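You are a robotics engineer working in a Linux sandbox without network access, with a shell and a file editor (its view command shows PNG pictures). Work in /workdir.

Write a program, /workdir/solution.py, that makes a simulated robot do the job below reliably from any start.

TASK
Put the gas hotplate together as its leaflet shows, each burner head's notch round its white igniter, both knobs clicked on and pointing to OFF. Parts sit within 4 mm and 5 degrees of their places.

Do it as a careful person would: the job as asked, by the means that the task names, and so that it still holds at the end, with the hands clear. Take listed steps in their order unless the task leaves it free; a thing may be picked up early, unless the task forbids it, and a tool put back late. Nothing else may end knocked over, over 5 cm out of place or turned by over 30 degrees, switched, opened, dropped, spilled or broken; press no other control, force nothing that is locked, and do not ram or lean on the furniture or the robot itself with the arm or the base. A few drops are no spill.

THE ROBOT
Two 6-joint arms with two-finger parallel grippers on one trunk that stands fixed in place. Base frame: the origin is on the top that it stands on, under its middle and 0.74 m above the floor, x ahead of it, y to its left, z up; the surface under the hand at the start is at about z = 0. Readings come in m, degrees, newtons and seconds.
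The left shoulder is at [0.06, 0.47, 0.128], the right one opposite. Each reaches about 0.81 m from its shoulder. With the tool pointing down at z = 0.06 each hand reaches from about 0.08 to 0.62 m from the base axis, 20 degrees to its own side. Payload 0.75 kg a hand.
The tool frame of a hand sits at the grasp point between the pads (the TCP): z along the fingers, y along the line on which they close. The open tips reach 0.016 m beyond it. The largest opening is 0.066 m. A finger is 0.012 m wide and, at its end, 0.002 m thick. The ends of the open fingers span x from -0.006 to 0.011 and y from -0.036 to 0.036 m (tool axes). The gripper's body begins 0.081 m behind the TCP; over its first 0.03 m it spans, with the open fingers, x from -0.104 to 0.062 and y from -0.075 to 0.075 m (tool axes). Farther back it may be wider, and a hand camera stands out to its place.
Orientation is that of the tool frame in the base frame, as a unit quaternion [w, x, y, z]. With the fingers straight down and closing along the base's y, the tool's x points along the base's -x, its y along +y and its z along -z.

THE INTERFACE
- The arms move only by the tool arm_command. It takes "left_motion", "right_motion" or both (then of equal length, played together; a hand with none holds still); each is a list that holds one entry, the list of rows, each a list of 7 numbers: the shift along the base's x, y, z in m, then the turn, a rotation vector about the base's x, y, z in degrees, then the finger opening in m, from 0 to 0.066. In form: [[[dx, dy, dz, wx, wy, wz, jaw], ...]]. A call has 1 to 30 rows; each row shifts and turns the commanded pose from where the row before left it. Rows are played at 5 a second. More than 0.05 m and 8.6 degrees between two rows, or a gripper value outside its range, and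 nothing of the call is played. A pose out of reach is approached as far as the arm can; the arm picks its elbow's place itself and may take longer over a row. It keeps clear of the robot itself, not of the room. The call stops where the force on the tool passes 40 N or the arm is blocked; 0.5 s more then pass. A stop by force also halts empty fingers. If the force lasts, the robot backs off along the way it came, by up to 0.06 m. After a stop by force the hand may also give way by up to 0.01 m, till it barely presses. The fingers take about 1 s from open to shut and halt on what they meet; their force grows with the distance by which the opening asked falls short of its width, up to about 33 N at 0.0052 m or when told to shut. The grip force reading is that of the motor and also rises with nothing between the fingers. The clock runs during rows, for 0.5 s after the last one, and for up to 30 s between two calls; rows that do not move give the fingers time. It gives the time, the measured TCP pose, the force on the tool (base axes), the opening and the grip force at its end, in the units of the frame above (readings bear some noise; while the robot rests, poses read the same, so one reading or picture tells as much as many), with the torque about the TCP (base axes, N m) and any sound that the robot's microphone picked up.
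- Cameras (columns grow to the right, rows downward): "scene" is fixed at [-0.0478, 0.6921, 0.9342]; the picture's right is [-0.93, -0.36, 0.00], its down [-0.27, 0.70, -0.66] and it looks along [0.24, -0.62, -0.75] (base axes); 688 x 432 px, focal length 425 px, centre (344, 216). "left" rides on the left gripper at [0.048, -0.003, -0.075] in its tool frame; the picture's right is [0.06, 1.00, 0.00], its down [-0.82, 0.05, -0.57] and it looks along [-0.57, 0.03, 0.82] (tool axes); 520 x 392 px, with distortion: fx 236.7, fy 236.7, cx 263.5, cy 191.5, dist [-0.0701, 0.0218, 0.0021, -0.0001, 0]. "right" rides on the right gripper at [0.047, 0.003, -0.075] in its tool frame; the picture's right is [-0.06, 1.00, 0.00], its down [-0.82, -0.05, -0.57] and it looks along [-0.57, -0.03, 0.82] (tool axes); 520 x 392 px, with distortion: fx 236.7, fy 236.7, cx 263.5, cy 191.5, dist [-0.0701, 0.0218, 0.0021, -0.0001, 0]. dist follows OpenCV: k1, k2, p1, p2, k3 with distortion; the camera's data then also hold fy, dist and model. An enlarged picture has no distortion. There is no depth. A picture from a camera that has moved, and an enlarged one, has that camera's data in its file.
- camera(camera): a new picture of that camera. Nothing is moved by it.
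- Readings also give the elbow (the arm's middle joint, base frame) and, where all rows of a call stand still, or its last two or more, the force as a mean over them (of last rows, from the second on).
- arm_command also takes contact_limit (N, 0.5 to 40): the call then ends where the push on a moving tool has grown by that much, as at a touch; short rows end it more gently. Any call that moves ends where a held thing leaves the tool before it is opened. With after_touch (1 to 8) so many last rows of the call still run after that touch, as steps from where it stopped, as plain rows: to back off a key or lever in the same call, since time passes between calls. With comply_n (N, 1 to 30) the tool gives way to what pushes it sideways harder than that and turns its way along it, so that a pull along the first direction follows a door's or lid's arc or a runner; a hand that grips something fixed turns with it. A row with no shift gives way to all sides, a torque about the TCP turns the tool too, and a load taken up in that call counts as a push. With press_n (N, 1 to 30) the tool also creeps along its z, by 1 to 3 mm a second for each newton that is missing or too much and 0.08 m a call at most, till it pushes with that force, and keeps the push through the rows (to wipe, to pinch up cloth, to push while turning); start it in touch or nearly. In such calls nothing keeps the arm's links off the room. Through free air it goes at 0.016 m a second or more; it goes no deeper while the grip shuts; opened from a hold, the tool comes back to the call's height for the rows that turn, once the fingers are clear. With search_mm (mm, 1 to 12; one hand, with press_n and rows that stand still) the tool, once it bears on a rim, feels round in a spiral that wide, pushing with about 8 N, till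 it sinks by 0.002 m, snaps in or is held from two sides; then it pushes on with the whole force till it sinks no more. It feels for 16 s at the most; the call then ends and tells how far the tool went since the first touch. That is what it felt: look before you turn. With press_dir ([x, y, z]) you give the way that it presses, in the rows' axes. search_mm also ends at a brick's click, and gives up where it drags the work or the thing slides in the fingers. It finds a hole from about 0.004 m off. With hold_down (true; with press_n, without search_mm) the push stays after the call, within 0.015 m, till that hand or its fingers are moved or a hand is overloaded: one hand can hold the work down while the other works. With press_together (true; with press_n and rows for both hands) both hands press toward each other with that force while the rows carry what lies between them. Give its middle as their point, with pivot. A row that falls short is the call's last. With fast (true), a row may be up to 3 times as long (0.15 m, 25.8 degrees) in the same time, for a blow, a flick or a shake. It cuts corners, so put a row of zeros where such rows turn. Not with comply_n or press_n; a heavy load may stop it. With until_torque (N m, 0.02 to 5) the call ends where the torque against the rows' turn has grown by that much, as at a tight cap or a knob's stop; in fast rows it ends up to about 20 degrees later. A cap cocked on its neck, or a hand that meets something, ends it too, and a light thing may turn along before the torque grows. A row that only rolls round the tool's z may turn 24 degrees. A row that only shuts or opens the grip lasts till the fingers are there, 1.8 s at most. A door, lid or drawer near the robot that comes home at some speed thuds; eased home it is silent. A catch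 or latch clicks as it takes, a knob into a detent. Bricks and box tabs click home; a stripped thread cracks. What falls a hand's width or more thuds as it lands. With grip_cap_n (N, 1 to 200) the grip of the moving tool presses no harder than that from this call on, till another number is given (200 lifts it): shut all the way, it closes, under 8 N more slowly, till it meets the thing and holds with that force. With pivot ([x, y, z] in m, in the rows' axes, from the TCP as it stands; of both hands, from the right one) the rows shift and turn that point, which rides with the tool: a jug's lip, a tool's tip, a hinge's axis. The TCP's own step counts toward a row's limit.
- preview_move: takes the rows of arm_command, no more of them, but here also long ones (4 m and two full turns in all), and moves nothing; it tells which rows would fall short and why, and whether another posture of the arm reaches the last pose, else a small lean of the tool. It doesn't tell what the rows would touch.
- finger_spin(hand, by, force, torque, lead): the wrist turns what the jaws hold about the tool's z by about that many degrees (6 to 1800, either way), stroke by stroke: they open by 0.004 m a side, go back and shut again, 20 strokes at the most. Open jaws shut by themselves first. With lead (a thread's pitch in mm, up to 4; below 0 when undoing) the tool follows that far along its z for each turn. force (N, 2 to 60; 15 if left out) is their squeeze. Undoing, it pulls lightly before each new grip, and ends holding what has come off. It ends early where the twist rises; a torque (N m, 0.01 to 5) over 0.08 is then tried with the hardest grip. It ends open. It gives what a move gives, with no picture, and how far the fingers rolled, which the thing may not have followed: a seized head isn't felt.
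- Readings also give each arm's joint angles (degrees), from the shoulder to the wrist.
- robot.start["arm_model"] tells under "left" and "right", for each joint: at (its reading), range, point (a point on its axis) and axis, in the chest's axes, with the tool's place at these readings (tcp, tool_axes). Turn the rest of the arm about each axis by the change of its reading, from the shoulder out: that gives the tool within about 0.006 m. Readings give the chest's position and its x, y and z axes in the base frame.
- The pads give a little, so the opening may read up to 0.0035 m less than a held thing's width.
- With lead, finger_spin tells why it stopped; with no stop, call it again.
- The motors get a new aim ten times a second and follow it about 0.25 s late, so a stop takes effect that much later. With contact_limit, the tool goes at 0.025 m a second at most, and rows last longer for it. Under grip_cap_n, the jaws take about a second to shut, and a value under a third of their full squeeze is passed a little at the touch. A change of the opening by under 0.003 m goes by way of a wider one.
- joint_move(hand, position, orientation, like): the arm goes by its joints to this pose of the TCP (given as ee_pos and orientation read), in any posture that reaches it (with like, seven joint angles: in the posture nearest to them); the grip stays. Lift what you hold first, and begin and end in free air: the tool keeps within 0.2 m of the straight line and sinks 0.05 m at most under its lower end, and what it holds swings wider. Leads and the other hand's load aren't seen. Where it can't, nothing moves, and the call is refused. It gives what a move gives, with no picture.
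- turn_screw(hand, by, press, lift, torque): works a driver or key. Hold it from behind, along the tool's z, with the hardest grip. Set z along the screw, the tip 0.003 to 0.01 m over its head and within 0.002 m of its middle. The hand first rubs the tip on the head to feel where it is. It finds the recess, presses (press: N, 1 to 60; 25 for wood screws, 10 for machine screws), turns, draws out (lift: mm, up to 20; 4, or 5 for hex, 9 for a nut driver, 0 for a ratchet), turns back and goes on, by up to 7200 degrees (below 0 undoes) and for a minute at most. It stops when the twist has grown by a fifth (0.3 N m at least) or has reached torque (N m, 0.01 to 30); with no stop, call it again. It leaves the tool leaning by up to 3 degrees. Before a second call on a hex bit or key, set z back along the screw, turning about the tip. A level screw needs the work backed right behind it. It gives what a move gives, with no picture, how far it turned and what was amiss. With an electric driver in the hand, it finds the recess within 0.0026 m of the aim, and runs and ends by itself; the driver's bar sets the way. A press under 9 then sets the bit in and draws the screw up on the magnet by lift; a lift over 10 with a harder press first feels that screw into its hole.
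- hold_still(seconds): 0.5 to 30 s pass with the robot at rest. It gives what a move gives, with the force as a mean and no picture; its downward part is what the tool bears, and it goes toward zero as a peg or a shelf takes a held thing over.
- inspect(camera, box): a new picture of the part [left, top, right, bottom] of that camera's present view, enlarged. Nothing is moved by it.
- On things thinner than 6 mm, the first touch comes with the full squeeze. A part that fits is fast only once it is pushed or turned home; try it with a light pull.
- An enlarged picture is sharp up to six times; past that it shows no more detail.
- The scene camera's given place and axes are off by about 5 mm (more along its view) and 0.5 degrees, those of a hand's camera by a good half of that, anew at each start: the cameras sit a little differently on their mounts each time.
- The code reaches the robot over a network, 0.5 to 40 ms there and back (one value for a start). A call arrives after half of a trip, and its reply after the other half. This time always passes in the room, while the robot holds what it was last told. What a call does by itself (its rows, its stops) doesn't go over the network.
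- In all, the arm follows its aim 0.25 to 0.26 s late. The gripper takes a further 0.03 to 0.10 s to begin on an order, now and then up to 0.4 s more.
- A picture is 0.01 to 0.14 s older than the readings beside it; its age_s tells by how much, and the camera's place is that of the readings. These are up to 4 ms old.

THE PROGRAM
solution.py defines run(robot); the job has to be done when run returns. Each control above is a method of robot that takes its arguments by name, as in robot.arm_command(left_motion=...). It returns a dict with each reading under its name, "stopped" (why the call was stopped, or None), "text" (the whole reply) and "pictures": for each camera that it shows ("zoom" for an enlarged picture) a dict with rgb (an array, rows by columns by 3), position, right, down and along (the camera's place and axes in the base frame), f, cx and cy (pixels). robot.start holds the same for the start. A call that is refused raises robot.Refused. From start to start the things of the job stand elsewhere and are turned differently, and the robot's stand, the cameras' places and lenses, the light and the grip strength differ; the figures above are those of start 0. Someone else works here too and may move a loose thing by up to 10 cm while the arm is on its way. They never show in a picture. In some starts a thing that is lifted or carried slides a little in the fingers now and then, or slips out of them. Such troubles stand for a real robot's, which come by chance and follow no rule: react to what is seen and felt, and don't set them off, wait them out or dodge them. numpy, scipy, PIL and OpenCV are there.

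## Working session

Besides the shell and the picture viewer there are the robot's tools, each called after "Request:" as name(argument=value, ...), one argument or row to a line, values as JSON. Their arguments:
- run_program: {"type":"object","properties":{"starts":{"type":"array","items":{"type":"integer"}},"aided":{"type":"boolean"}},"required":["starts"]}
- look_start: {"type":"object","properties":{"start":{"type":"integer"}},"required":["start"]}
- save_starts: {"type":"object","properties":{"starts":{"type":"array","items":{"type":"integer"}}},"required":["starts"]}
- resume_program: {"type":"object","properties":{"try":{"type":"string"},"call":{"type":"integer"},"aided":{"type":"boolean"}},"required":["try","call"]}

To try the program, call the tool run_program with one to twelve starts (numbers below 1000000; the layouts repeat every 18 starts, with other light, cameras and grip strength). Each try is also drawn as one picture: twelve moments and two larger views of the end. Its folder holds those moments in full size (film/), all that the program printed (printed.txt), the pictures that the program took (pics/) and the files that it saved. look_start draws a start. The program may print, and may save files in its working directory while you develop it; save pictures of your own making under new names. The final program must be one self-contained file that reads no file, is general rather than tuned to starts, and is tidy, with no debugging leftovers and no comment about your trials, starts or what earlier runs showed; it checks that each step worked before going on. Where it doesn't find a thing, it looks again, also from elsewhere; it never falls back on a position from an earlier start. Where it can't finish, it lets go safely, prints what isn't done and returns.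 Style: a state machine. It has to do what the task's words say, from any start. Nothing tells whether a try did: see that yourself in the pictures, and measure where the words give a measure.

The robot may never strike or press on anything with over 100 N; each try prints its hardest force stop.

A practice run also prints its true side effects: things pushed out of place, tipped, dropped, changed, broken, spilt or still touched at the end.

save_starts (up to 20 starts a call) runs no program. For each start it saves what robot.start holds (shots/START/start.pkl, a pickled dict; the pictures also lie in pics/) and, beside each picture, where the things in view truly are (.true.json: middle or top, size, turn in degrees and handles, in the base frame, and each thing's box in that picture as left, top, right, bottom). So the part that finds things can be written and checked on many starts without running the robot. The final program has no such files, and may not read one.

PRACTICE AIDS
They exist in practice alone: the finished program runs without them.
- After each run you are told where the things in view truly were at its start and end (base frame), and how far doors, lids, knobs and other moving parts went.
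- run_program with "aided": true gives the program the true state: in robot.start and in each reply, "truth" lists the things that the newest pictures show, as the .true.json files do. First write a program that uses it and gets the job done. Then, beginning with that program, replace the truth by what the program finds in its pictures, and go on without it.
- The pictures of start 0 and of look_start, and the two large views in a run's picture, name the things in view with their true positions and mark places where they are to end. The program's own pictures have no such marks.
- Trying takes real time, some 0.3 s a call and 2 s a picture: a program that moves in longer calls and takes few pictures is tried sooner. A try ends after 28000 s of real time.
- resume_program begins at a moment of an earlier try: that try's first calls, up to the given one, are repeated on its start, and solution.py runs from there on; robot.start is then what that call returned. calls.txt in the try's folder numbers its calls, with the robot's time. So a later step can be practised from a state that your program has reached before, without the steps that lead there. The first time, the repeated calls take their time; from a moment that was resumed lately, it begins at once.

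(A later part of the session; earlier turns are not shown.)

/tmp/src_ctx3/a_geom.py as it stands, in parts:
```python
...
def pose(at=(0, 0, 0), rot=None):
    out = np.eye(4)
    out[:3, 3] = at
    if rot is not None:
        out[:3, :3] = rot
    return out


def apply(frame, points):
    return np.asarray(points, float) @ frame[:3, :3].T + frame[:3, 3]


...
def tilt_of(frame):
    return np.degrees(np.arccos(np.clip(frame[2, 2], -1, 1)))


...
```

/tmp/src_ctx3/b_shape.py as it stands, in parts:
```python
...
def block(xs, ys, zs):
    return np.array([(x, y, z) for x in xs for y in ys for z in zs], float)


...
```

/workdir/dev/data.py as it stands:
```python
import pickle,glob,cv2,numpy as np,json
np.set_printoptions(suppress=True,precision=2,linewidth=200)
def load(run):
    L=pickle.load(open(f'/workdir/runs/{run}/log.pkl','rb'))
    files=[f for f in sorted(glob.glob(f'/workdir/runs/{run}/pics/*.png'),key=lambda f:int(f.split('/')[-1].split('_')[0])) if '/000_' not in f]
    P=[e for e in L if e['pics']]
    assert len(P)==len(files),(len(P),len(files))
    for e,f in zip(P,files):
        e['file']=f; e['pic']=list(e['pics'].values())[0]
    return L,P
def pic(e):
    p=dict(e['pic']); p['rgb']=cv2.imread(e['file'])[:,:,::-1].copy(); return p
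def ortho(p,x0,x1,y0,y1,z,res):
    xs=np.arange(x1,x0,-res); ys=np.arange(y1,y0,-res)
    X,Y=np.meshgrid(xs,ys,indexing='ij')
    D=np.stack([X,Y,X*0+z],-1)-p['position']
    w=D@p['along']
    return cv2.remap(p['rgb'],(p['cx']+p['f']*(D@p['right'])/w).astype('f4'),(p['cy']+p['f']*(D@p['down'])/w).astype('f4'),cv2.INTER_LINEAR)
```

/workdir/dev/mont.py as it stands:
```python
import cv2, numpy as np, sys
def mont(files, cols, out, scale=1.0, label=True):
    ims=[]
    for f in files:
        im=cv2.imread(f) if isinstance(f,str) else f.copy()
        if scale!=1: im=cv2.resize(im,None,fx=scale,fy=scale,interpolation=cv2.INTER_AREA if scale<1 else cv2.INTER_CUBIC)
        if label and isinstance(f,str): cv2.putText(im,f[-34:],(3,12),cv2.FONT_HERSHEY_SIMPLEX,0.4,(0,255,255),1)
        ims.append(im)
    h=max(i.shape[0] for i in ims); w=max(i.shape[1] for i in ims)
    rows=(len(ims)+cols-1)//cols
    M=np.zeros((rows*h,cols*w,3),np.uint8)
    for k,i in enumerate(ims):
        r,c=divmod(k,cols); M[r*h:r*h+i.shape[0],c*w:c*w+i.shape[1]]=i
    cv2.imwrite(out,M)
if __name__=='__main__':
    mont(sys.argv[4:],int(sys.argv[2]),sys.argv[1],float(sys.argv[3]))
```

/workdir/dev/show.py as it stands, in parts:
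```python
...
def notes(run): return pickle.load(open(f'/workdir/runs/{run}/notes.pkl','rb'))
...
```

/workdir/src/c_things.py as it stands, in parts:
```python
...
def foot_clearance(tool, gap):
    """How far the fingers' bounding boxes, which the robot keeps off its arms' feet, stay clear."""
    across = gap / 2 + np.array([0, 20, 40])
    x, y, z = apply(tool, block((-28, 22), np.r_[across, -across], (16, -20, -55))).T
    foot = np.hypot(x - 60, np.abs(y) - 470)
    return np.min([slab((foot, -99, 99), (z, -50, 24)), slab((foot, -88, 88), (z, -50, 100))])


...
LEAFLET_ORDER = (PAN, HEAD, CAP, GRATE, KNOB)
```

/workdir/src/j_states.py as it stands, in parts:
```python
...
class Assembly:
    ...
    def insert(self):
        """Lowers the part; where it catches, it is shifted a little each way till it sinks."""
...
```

View /workdir/pics/m1.png

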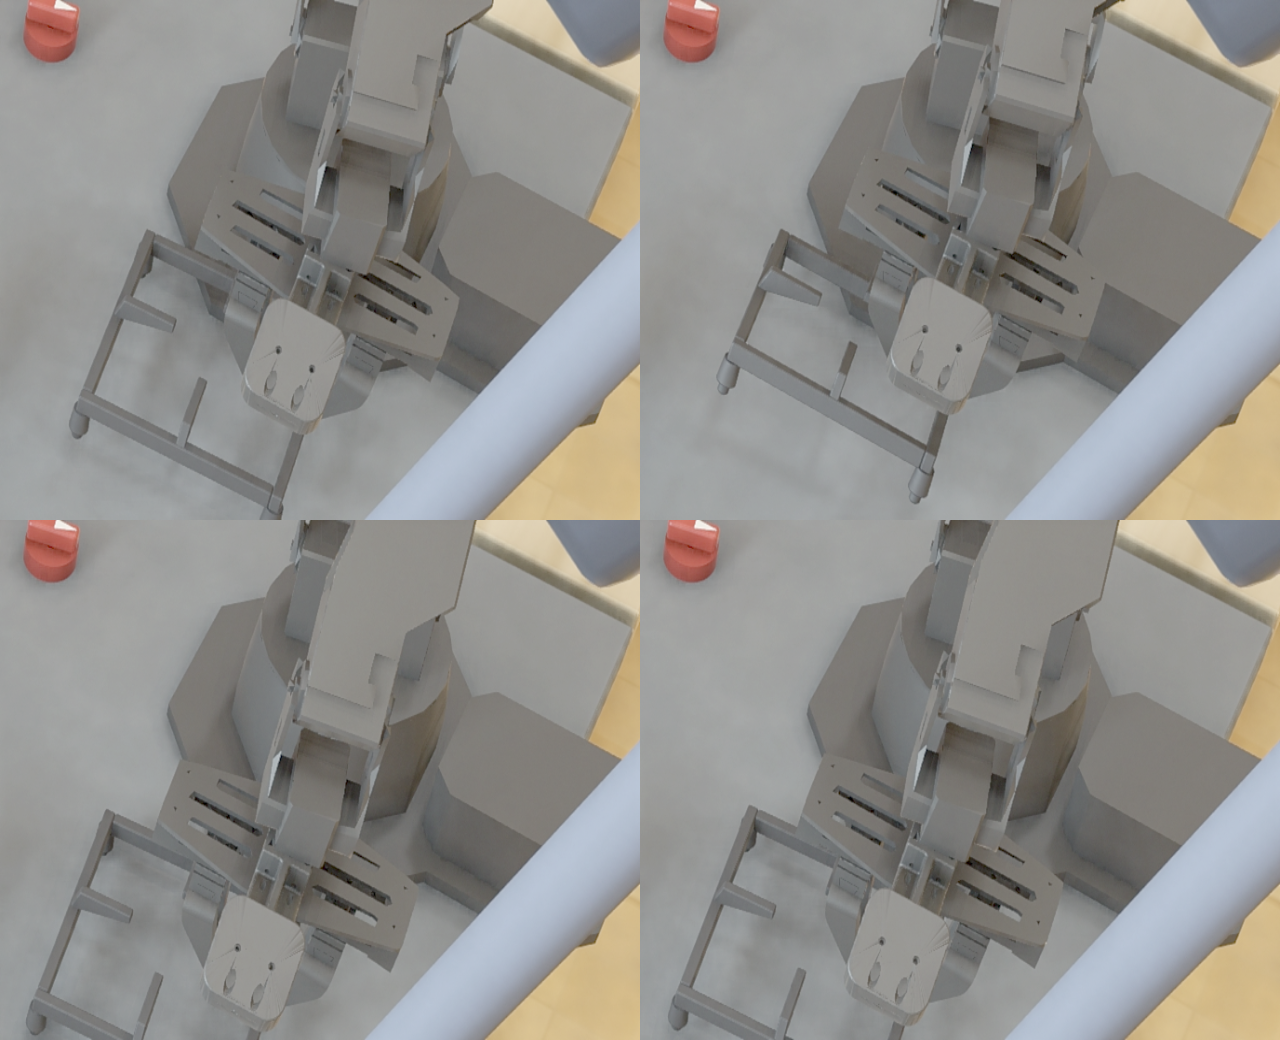

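```bash
cd /workdir/dev; cat > /tmp/v.py <<'EOF'
import sys,glob; sys.path.insert(0,'/workdir/dev')
from core import *
KN={k.name:k for k in LEAFLET_ORDER}
for d in sorted(glob.glob('/workdir/runs/01[578]_*')):
    run=d.split('/')[-1]
    L=pickle.load(open(d+'/log.pkl','rb')); N=pickle.load(open(d+'/notes.pkl','rb'))
    S=[m for m in N if m['what']=='state']
    for i,m in enumerate(S):
        if m['name']!='grasp': continue
        x=[x for x in N if x['what']=='measure' and x['n']<=m['n']][-1]; k=KN[m['kind']]
        P=apply(x['out'],np.vstack([k.shape.edges[:,:3],*k.shape.hulls])); r=np.hypot(P[:,0]-60,abs(P[:,1])-470).min()
        if r>150: continue
        side='left' if x['out'][1,3]>0 else 'right'; fc=[]
        for e in L[m['n']:S[i+1]['n']]:
            if side+'_ee_pos' in e:
                T=pose(1000*np.array(e[side+'_ee_pos']),Rotation.from_quat(np.roll(e[side+'_orientation'],-1)).as_matrix())
                g=e[side+'_finger_gap']*1000
                B=apply(T,block((-28,22),np.r_[g/2,-g/2],(16,)))
                fc.append((foot_clearance(T,g),np.hypot(B[:,0]-60,abs(B[:,1])-470).min(),B[:,2].min()))
        y=[y for y in N if y['what']=='measure' and m['n']<y['n']<=S[i+1]['n']]
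        t=tilt_of(max(y,key=lambda y:y['support'])['out']) if y else -1
        print(run,m['n'],k.name,x['out'][:2,3].round(),f'r {r:.0f} tilt {t:.0f} next',S[i+1]['name'],np.round(min(fc,key=lambda f:f[2]),1))
EOF
python3 /tmp/v.py
```

```text
015_start0 670 grate [ 208. -301.] r 136 tilt 1 next carry [ 99.7 204.3  12.8]
015_start0 927 knob [ 181. -445.] r 104 tilt 0 next carry [ 18.1 117.1  -8.7]
015_start11 678 grate [ 146. -256.] r 144 tilt 1 next carry [134.8 254.7  14.3]
015_start11 1045 knob [ 204. -409.] r 138 tilt 0 next carry [ 37.1 138.6  13.3]
015_start12 763 grate [ 244. -334.] r 141 tilt 1 next carry [ 82.  189.8  14.5]
015_start3 780 grate [  79. -306.] r 95 tilt 18 next recover [ 56.  155.9  14.4]
015_start3 858 grate [  73. -296.] r 97 tilt 10 next carry [ 73.7 194.2  13.6]
015_start3 954 grate [  71. -294.] r 100 tilt 17 next recover [ 62.1 161.1  14.8]
015_start3 1022 grate [  68. -289.] r 101 tilt 9 next carry [ 81.3 203.1  12.8]
015_start3 1124 grate [  66. -289.] r 100 tilt 17 next carry [ 63.4 162.4  15.2]
015_start5 113 drip pan [204. 325.] r 146 tilt 1 next carry [ 80.9 181.3  13.3]
015_start5 347 burner head [232. 476.] r 142 tilt 0 next carry [ 55.6 155.5   8.8]
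015_start5 622 grate [ 182. -265.] r 144 tilt 1 next carry [ 82.9 194.4  13.9]
015_start7 344 burner head [190. 564.] r 130 tilt 0 next carry [ 38.4 137.4   8.1]
015_start7 553 burner cap [228. 469.] r 146 tilt 2 next carry [ 45.8 144.8   3.1]
015_start7 625 burner cap [ 223. -468.] r 141 tilt 2 next carry [ 45.  144.    2.5]
015_start8 190 drip pan [ 22. 268.] r 148 tilt 1 next carry [ 91.1 194.4  13.2]
015_start8 598 burner cap [190. 477.] r 108 tilt 2 next carry [ 23.6 122.6  -2.2]
015_start8 722 grate [  85. -279.] r 97 tilt 4 next carry [ 39.5 149.7  15.9]
015_start8 806 grate [  52. -307.] r 85 tilt -1 next recover [ 50.4 147.6  52.2]
015_start8 837 grate [  52. -307.] r 85 tilt -1 next recover [ 89.1 219.3  54.1]
015_start8 868 grate [  53. -305.] r 87 tilt 43 next carry [ 77.  210.7  54.2]
015_start9 410 burner head [235. 438.] r 148 tilt 0 next carry [ 63.6 165.    8.5]
015_start9 969 knob [ 190. -403.] r 127 tilt 0 next carry [ 26.5 125.5   1.8]
017_start24 637 burner cap [217. 480.] r 135 tilt 1 next carry [ 36.4 135.4   2.5]
017_start24 793 grate [ 252. -341.] r 139 tilt 0 next carry [104.9 205.8  13.4]
017_start32 630 grate [ 220. -303.] r 138 tilt 1 next carry [ 76.8 185.1  23.9]
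017_start33 707 grate [ 232. -363.] r 121 tilt 0 next carry [ 78.  194.7  25.1]
017_start34 104 drip pan [154. 305.] r 132 tilt 0 next carry [ 60.4 161.1  14.4]
017_start35 113 drip pan [186. 338.] r 124 tilt 1 next carry [ 59.1 158.6  13.5]
017_start35 886 knob [ 210. -407.] r 144 tilt 0 next carry [ 24.2 143.5  13. ]
017_start7 350 burner head [190. 563.] r 130 tilt 1 next carry [ 38.1 137.1   7.9]
017_start7 544 burner cap [229. 469.] r 147 tilt 1 next carry [ 45.8 144.8   3.3]
017_start7 620 burner cap [ 222. -468.] r 140 tilt 2 next carry [ 44.2 143.2   2.5]
017_start8 189 drip pan [ 22. 268.] r 148 tilt 1 next carry [ 91.3 195.8  13.1]
017_start8 558 burner cap [190. 478.] r 108 tilt 2 next carry [ 23.2 122.2  -3.1]
017_start8 768 grate [  85. -279.] r 97 tilt 15 next carry [ 75.9 207.6  26.6]
018_start36 718 grate [ 206. -301.] r 135 tilt 1 next carry [109.5 231.   25.6]
018_start36 954 knob [ 180. -445.] r 104 tilt 0 next carry [ 16.8 115.8  -9.5]
018_start37 420 burner head [196. 448.] r 108 tilt -1 next recover [ 15.7 114.7  21.3]
018_start37 477 burner head [196. 447.] r 108 tilt -1 next recover [ 17.7 116.7  18.9]
018_start37 623 burner head [196. 448.] r 107 tilt 0 next carry [ 15.8 114.8   4.7]
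018_start38 403 burner head [181. 491.] r 93 tilt 7 next carry [ 13.2 112.2  -2.6]
018_start39 745 grate [  82. -307.] r 93 tilt 22 next recover [ 45.6 144.9  25.8]
018_start39 894 grate [  81. -307.] r 95 tilt 22 next recover [ 42.5 154.5  25.8]
018_start39 959 grate [  80. -297.] r 105 tilt 19 next recover [ 56.6 155.8  25.7]
018_start39 1036 grate [  83. -301.] r 101 tilt 21 next recover [ 48.2 159.7  26.1]
018_start39 1114 grate [  82. -302.] r 99 tilt 21 next recover [ 51.6 151.2  26.2]
018_start39 1192 grate [  84. -303.] r 99 tilt 22 next recover [ 52.  151.5  25.8]
018_start39 1260 grate [  87. -302.] r 100 tilt 21 next recover [ 47.9 159.4  25.8]
018_start39 1326 grate [  87. -296.] r 107 tilt 17 next recover [ 57.8 156.8  25.1]
018_start39 1394 grate [  88. -295.] r 108 tilt 12 next recover [ 61.3 161.   26. ]
018_start39 1456 grate [  91. -296.] r 107 tilt 12 next recover [ 55.1 165.7  25.5]
018_start39 1517 grate [  91. -293.] r 112 tilt 1 next carry [ 57.8 166.   25.7]
018_start41 112 drip pan [205. 326.] r 146 tilt 1 next carry [ 80.7 181.5  13.3]
018_start41 356 burner head [213. 546.] r 141 tilt 1 next carry [ 55.7 155.4   9.4]
018_start41 633 grate [ 183. -264.] r 145 tilt 0 next carry [ 69.6 182.5  25.3]
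018_start45 409 burner head [235. 437.] r 148 tilt 1 next carry [ 65.7 167.2   8. ]
018_start45 937 knob [ 189. -403.] r 126 tilt 0 next carry [ 26. 125.   1.]
018_start48 1811 grate [ 244. -335.] r 140 tilt 0 next carry [ 69.9 178.4  24.4]
018_start49 870 grate [ 231. -367.] r 104 tilt 16 next recover [ 34.7 147.3  25.3]
018_start49 921 grate [ 264. -372.] r 136 tilt 0 next carry [ 79.3 185.8  25.4]
```

```bash
cd /workdir; wc -l src/*.py; cat dev/build.sh; ls runs | tail -20
```

```text
   83 src/a_geom.py
   88 src/b_shape.py
  266 src/c_things.py
  195 src/d_view.py
   46 src/e_chain.py
  287 src/f_arm.py
  161 src/g_find.py
  401 src/h_bench.py
  177 src/i_plan.py
  363 src/j_states.py
 2067 total
#!/bin/bash
# build.sh final | build.sh [extra files]
cd /workdir
if [ "$1" = final ]; then cat src/[a-z]_*.py > solution.py; else cat src/[a-z]_*.py "$@" dev/spy.py $POST > solution.py; fi
python3 -c "import ast;ast.parse(open('solution.py').read())" && wc -l solution.py
015_start9
016_start3
016_start5
017_start24
017_start28
017_start32
017_start33
017_start34
017_start35
017_start7
017_start8
018_start36
018_start37
018_start38
018_start39
018_start41
018_start45
018_start48
018_start49
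019_start39
```

```bash
cd /workdir; cat src/j_states.py
```

```text
# --------------------------------------------------------------------------
# The state machine
# --------------------------------------------------------------------------

# Where a hand looks for parts from: angle and radius round its shoulder, height and pitch.
STATIONS = [(0, 170, 240, 5), (0, 310, 240, 5), (8, 420, 240, 12), (35, 300, 240, 5),
            (60, 180, 240, 8), (85, 230, 240, 12)]
MORE_STATIONS = [(-25, 220, 240, 5), (30, 430, 240, 5), (-10, 480, 220, 10), (75, 380, 240, 5),
                 (50, 440, 240, 5), (15, 520, 200, 10), (0, 170, 240, -20), (60, 170, 240, -20)]
BURNERS = {1: "left", -1: "right"}
MOST_ERRANDS = 60
MOST_SETBACKS = 25


class State(Enum):
    LOCATE = auto()
    CALIBRATE = auto()
    SURVEY = auto()
    CHOOSE = auto()
    APPROACH = auto()
    GRASP = auto()
    CARRY = auto()
    PUT_DOWN = auto()
    ALIGN = auto()
    INSERT = auto()
    CLICK = auto()
    WITHDRAW = auto()
    RELEASE = auto()
    VERIFY = auto()
    CHECK = auto()
    RECOVER = auto()
    SET_ASIDE = auto()
    FINISH = auto()
    DONE = auto()


class Assembly:
    """Each state is the method of its name, which returns the next state or raises Trouble."""

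    def __init__(self, robot):
        self.bench = Bench(robot)
        self.errand = None
        self.calibrated = False
        self.checked = False      # whether all that is seated has been looked over
        self.shaken = False       # whether something may have fallen on the hotplate since
        self.errands = self.setbacks = self.vain_surveys = 0

    def run(self):
        state = State.LOCATE
        while state is not State.DONE:
            try:
                state = getattr(self, state.name.lower())()
            except Exception as trouble:    # whatever it is, the hands have to end safe
                print(f"{state.name}: {trouble}")
                self.setbacks += 1
                state = State.RECOVER if self.setbacks < MOST_SETBACKS + 4 else State.FINISH

    def locate(self):
        """Finds the hotplate and the leaflet's board."""
        bench = self.bench
        self.calibrated = False
        for arm in bench.arms:
            bench.park(arm)
        if not any(bench.find_plate(look) for look in bench.lookouts()):
            self.vain_surveys += 1
            return State.LOCATE if self.vain_surveys < 2 else State.FINISH
        if not any(bench.find_leaflet(look) for look in bench.lookouts()):
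            print("No leaflet's board is to be seen behind the hotplate.")
        return State.CALIBRATE

    def calibrate(self):
        """Learns the errors of the arms and cameras from views of the hotplate."""
        bench = self.bench
        sightings = [bench.sight_plate(arm) for arm in bench.arms]
        if min(map(len, sightings)) < 3 or bench.calibrate(sum(sightings, [])) > 3:
            raise Trouble("the hands' cameras do not agree on the hotplate")
        bench.correct_scene_camera()
        bench.find_leaflet(bench.scene)
        self.calibrated = True
        return State.SURVEY

    def survey(self):
        """Looks for the lacking parts: where they are likely, all round, and on the hotplate."""
        bench = self.bench
        bench.follow_hints()
        for stations in (STATIONS, MORE_STATIONS):
            for arm in bench.arms:
                bench.sweep(arm, stations)
            bench.follow_hints()
        bench.hints = [(kind, apply(bench.plate, (x, burner * 110, 0)))
                       for kind in bench.lacking()[:1] for burner in BURNERS for x in (10, -110)]
        bench.follow_hints()
        self.vain_surveys += bool(bench.lacking())
        return State.CHOOSE

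    def choose(self):
        """Picks the next errand for the leaflet's first unfinished step."""
        bench = self.bench
        self.errand = None
        if self.errands >= MOST_ERRANDS or self.setbacks >= MOST_SETBACKS:
            return State.FINISH
        if bench.plate_has_moved():
            return State.LOCATE
        undone = self.undone()
        if not undone:
            return State.FINISH if self.checked else State.CHECK
        if self.shaken and all(part.burner or part.lies_flat for part in bench.parts):
            return State.CHECK
        kind = undone[0][0]
        burners = [burner for other, burner in undone if other is kind]
        self.errand = first_roomy(options(bench, kind, burners))
        if not self.errand:
            return State.SURVEY if bench.lacking() and self.vain_surveys < 3 else State.FINISH
        self.errands += 1
        self.checked = False
        self.errand.arm.sounds = ""
        return State.APPROACH

    def approach(self):
        """Comes down over the part, measuring it anew at each height."""
        bench, errand = self.bench, self.errand
        arm, part, kind = errand.arm, errand.part, errand.part.kind
        flat, part.burner = part.lies_flat, 0
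        fingers = apply(part.frame @ errand.tool, hand_points(errand.hold.width))
        top = apply(part.frame, np.vstack(kind.shape.hulls))[:, 2].max() - fingers[:, 2].min()
        top = min(top, 25)
        bench.call_on(arm)
        if foot_clearance(part.frame @ errand.tool, arm.OPEN) < 25:
            arm.jaw = errand.hold.opening
        bench.travel(arm, raised(part.frame @ errand.tool, 70))
        for height, reach in ((70, 20), (top + 22, 5), (top + 5, 3)):
            if height < top + 10:
                arm.set_jaw(errand.hold.opening)
            arm.approach(raised(part.frame @ errand.tool, height), within=height / 15)
            view = arm.look(around(kind, part.frame, reach + 5))
            fit = measure(view, kind, part.frame, reach, LYING if flat else LOOSE, reach > 10)
            if fit.support < (0.55 if flat else 0.45):
                raise Trouble(f"the {kind.name} is not where it was")
            flat = flat and tilt_of(fit.frame) < 5
            part.frame = levelled(fit.frame) if flat else fit.frame
            if reach > 10 and errand.has_worsened(bench):
                return State.CHOOSE
        return State.GRASP

    def grasp(self):
        """Lowers the fingers round the part, shuts them and lifts it a little."""
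        errand = self.errand
        arm, part = errand.arm, errand.part
        goal = part.frame @ errand.tool
        arm.settle(goal, 0.6)
        arm.lower(goal, push=4, steer_to=0)
        if -arm.miss(goal)[2] > (3 if part.lies_flat else 6):
            raise Trouble(f"the fingers do not get round the {part.kind.name}")
        arm.set_jaw(errand.hold.width + 4)
        arm.set_jaw(0)
        if not errand.gap_fits():
            raise Trouble(f"the fingers have missed the {part.kind.name}")
        arm.grip = inv(arm.tool) @ part.frame
        if errand.clicked():
            return State.CLICK
        arm.rise(25)
        self.look_at_load(most_askew=10 if errand.burner or part.lies_flat else 30)
        return State.CARRY

    def carry(self):
        errand = self.errand
        self.bench.travel(errand.arm, errand.goal(), errand.part)
        if not errand.gap_fits():
            raise Trouble(f"the {errand.part.kind.name} has left the fingers")
        return State.ALIGN if errand.burner else State.PUT_DOWN

    def put_down(self):
        """Lowers the part till the worktop bears it."""
        errand = self.errand
        arm, kind = errand.arm, errand.part.kind
        seen = measure_load(arm, kind)
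        goal = errand.goal()
        hanging = -apply(goal @ arm.grip, np.vstack(kind.shape.hulls))[:, 2].min()
        arm.approach(raised(goal, max(hanging, 0) + 10 if seen else 2 * kind.radius), within=1.5)
        arm.lower(raised(goal, -10), push=4, steer_to=15)
        return State.RELEASE

    def align(self):
        """Lines the part up just over its place, by views that show both."""
        errand = self.errand
        arm, kind = errand.arm, errand.part.kind
        depth = kind.entry - kind.seat[1]
        for height in (None, depth + 14, depth + 4):
            if height:
                arm.approach(raised(errand.goal(), height), within=1)
            views = [arm.look(), self.look_at_load(most_askew=12)]
            for view in views:
                view.hide(kind.shape.hulls, arm.tool @ arm.grip, margin=1)
            if not self.bench.take_bearings(arm, views):
                raise Trouble("the hotplate is not where it was")
        arm.settle(errand.goal(), kind.play / 2)
        return State.INSERT

    def insert(self):
        """Lowers the part; where it catches, it is shifted a little each way till it sinks."""
        errand = self.errand
        arm, kind = errand.arm, errand.part.kind
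        size = 0.9 + 0.4 * errand.misses
        shifts = [turn(z=angle + 45 * errand.misses) @ (size, 0, 0) for angle in (0, 90, 180, 270)]
        for count, shift in enumerate([np.zeros(3)] * 2 + shifts):
            goal = pose(shift) @ errand.goal()
            if count:
                arm.settle(goal, 0.3, nudges=3)
            arm.lower(raised(goal, -4), push=5, steer_to=kind.guided - kind.seat[1] + 4)
            miss = arm.miss(goal)
            slant = 0.7 * kind.radius * np.radians(norm(miss[3:5]))
            if -miss[2] - slant < (7 if kind is KNOB else 2):
                return State.CLICK if kind is KNOB else State.RELEASE
        return State.WITHDRAW

    def click(self):
        """Pushes the knob home and sets it to OFF. If no click is heard, a light pull tells."""
        errand = self.errand
        arm = errand.arm
        for push in (8, 18):
            if push < 10 or not errand.clicked():
                arm.lower(raised(errand.goal(), -6), push)
        if not errand.clicked():
            try:
                arm.rise(5, pull=8)
                return State.WITHDRAW
            except Stuck:
                errand.fast = True
        for _ in range(5):
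            twist = arm.miss(errand.goal())[5]
            if abs(twist) > 1:
                arm.move(moved(arm.tool, np.array([0, 0, 0, 0, 0, twist])))
        return State.RELEASE

    def withdraw(self):
        """Lifts a part that has not gone in, to line it up anew."""
        errand = self.errand
        errand.arm.rise(20)
        errand.misses += 1
        if errand.misses > 2:
            raise Trouble(f"the {errand.part.kind.name} does not go in")
        return State.ALIGN

    def release(self):
        """Opens the fingers, no further than they have room to, and lifts them off."""
        errand = self.errand
        arm, part, hold = errand.arm, errand.part, errand.hold
        if arm.grip is not None:
            if hold.cant and errand.burner:    # the inner finger is to stay off the cap
                arm.nudge(arm.tool @ pose(2 * unit(arm.grip[:3, 3] * (0, -1, 0))))
            part.frame, arm.grip = levelled(arm.tool @ arm.grip), None
            arm.set_jaw(max(hold.width, arm.gap) + 3.5)
        if self.bench.clearance(apply(arm.tool, hand_points(hold.opening)), part) < 1:
            arm.rise(7)
        arm.set_jaw(hold.opening)
        arm.rise(30)
        return State.VERIFY

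    def verify(self):
        """Looks whether the part has stayed where it was put."""
        bench, errand = self.bench, self.errand
        arm, part, kind = errand.arm, errand.part, errand.part.kind
        arm.jaw = arm.OPEN
        arm.move(arm.drawn_in(raised(arm.tool, 25), np.inf))
        if errand.burner:
            view = arm.look(box=AHEAD)
            view.hide(kind.shape.hulls, errand.target, margin=4)
            bench.take_bearings(arm, [view])
        view = arm.look(around(kind, errand.target, 12))
        fit = measure_tipped(view, kind, errand.target, 10, errand.target)
        if fit.support < 0.6:
            errand.fast, arm.sounds = False, ""
            raise Trouble(f"the {kind.name} has not stayed where it was put")
        part.frame = fit.frame
        if errand.burner and in_place(kind, part.frame, errand.target, most_twist=3):
            part.burner = errand.burner
        elif errand.clicked() and errand.misses < 3:
            errand.misses += 1
            return State.APPROACH
        elif errand.clicked():
            part.burner = errand.burner
        return State.CHOOSE

    def check(self):
        """Looks over all that is seated; what is out of place is done again."""
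        bench = self.bench
        for burner, side in BURNERS.items():
            for part in bench.misplaced(burner):
                print(f"The {side} {part.kind.name} does not sit right.")
                if part.kind is not KNOB:    # a knob is fast, and is not forced off
                    part.burner = 0
        self.checked, self.shaken = True, False
        return State.CHOOSE

    def recover(self):
        """After a setback: sets down what is held, or clears the hand and looks for the part."""
        bench, errand = self.bench, self.errand
        if not self.calibrated:
            return State.LOCATE if self.setbacks < MOST_SETBACKS else State.FINISH
        if not errand:
            return State.CHOOSE
        arm, part = errand.arm, errand.part
        errand.setbacks += 1
        if errand.clicked() and errand.setbacks < 3:
            return State.RELEASE
        if arm.grip is not None:
            arm.set_jaw(0)
        held = arm.grip is not None and errand.gap_fits()
        bench.mishaps.append((errand.target if held else part.frame) @ errand.tool)
        if held and errand.setbacks == 1:
            return State.SET_ASIDE
        place = (part.frame if arm.grip is None else arm.tool @ arm.grip)[:3, 3]
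        self.shaken |= PLATE.solid(*apply(inv(bench.plate), np.r_[place[:2], 0])) < part.kind.radius
        if held and errand.setbacks == 2:
            arm.let_down()
        arm.grip, self.errand = None, None
        bench.forget(part, place)
        arm.set_jaw(max(arm.jaw, errand.hold.opening))
        arm.rise(25)
        return State.SURVEY

    def set_aside(self):
        """Gives up the errand, to put the part on the worktop and take it anew."""
        bench, errand = self.bench, self.errand
        arm, part = errand.arm, errand.part
        spots = [spot @ pose(rot=turn(z=yaw))
                 for spot in free_spots(bench, part, [arm]) for yaw in range(0, 360, 45)]
        if part.lies_flat and (norm(arm.miss(part.frame @ errand.tool)[:2]) < 30 or not spots):
            spots = [levelled(part.frame)]
        errand.target = min(spots, key=lambda spot: awkwardness(
            bench, arm, part, spot @ errand.tool, errand.hold.opening))
        errand.burner = 0
        arm.rise(12)
        return State.CARRY

    def finish(self):
        """Lets go of anything still held, takes the hands aside and tells what is not done."""
        for arm in self.bench.arms:
            for step in (arm.let_down, arm.let_go, lambda: self.bench.park(arm)):
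                try:
                    step()
                except Exception as trouble:    # the remaining steps are still worth taking
                    print(f"FINISH, {arm.side} hand: {trouble}")
        for kind, burner in self.undone():
            print(f"Not done: the {BURNERS[burner]} {kind.name}.")
        return State.DONE

    def undone(self):
        """The (kind, burner) still to be seated, in the leaflet's order."""
        return [(kind, burner) for kind in LEAFLET_ORDER for burner in BURNERS
                if not self.bench.seated(kind, burner)]

    def look_at_load(self, most_askew):
        """Measures how the part sits in the hand, and gives the view of it."""
        errand, kind = self.errand, self.errand.part.kind
        view = measure_load(errand.arm, kind)
        if not view or errand.askew() > most_askew:
            raise Trouble(f"the {kind.name} does not sit right in the hand")
        return view


def run(robot):
    Assembly(robot).run()
```

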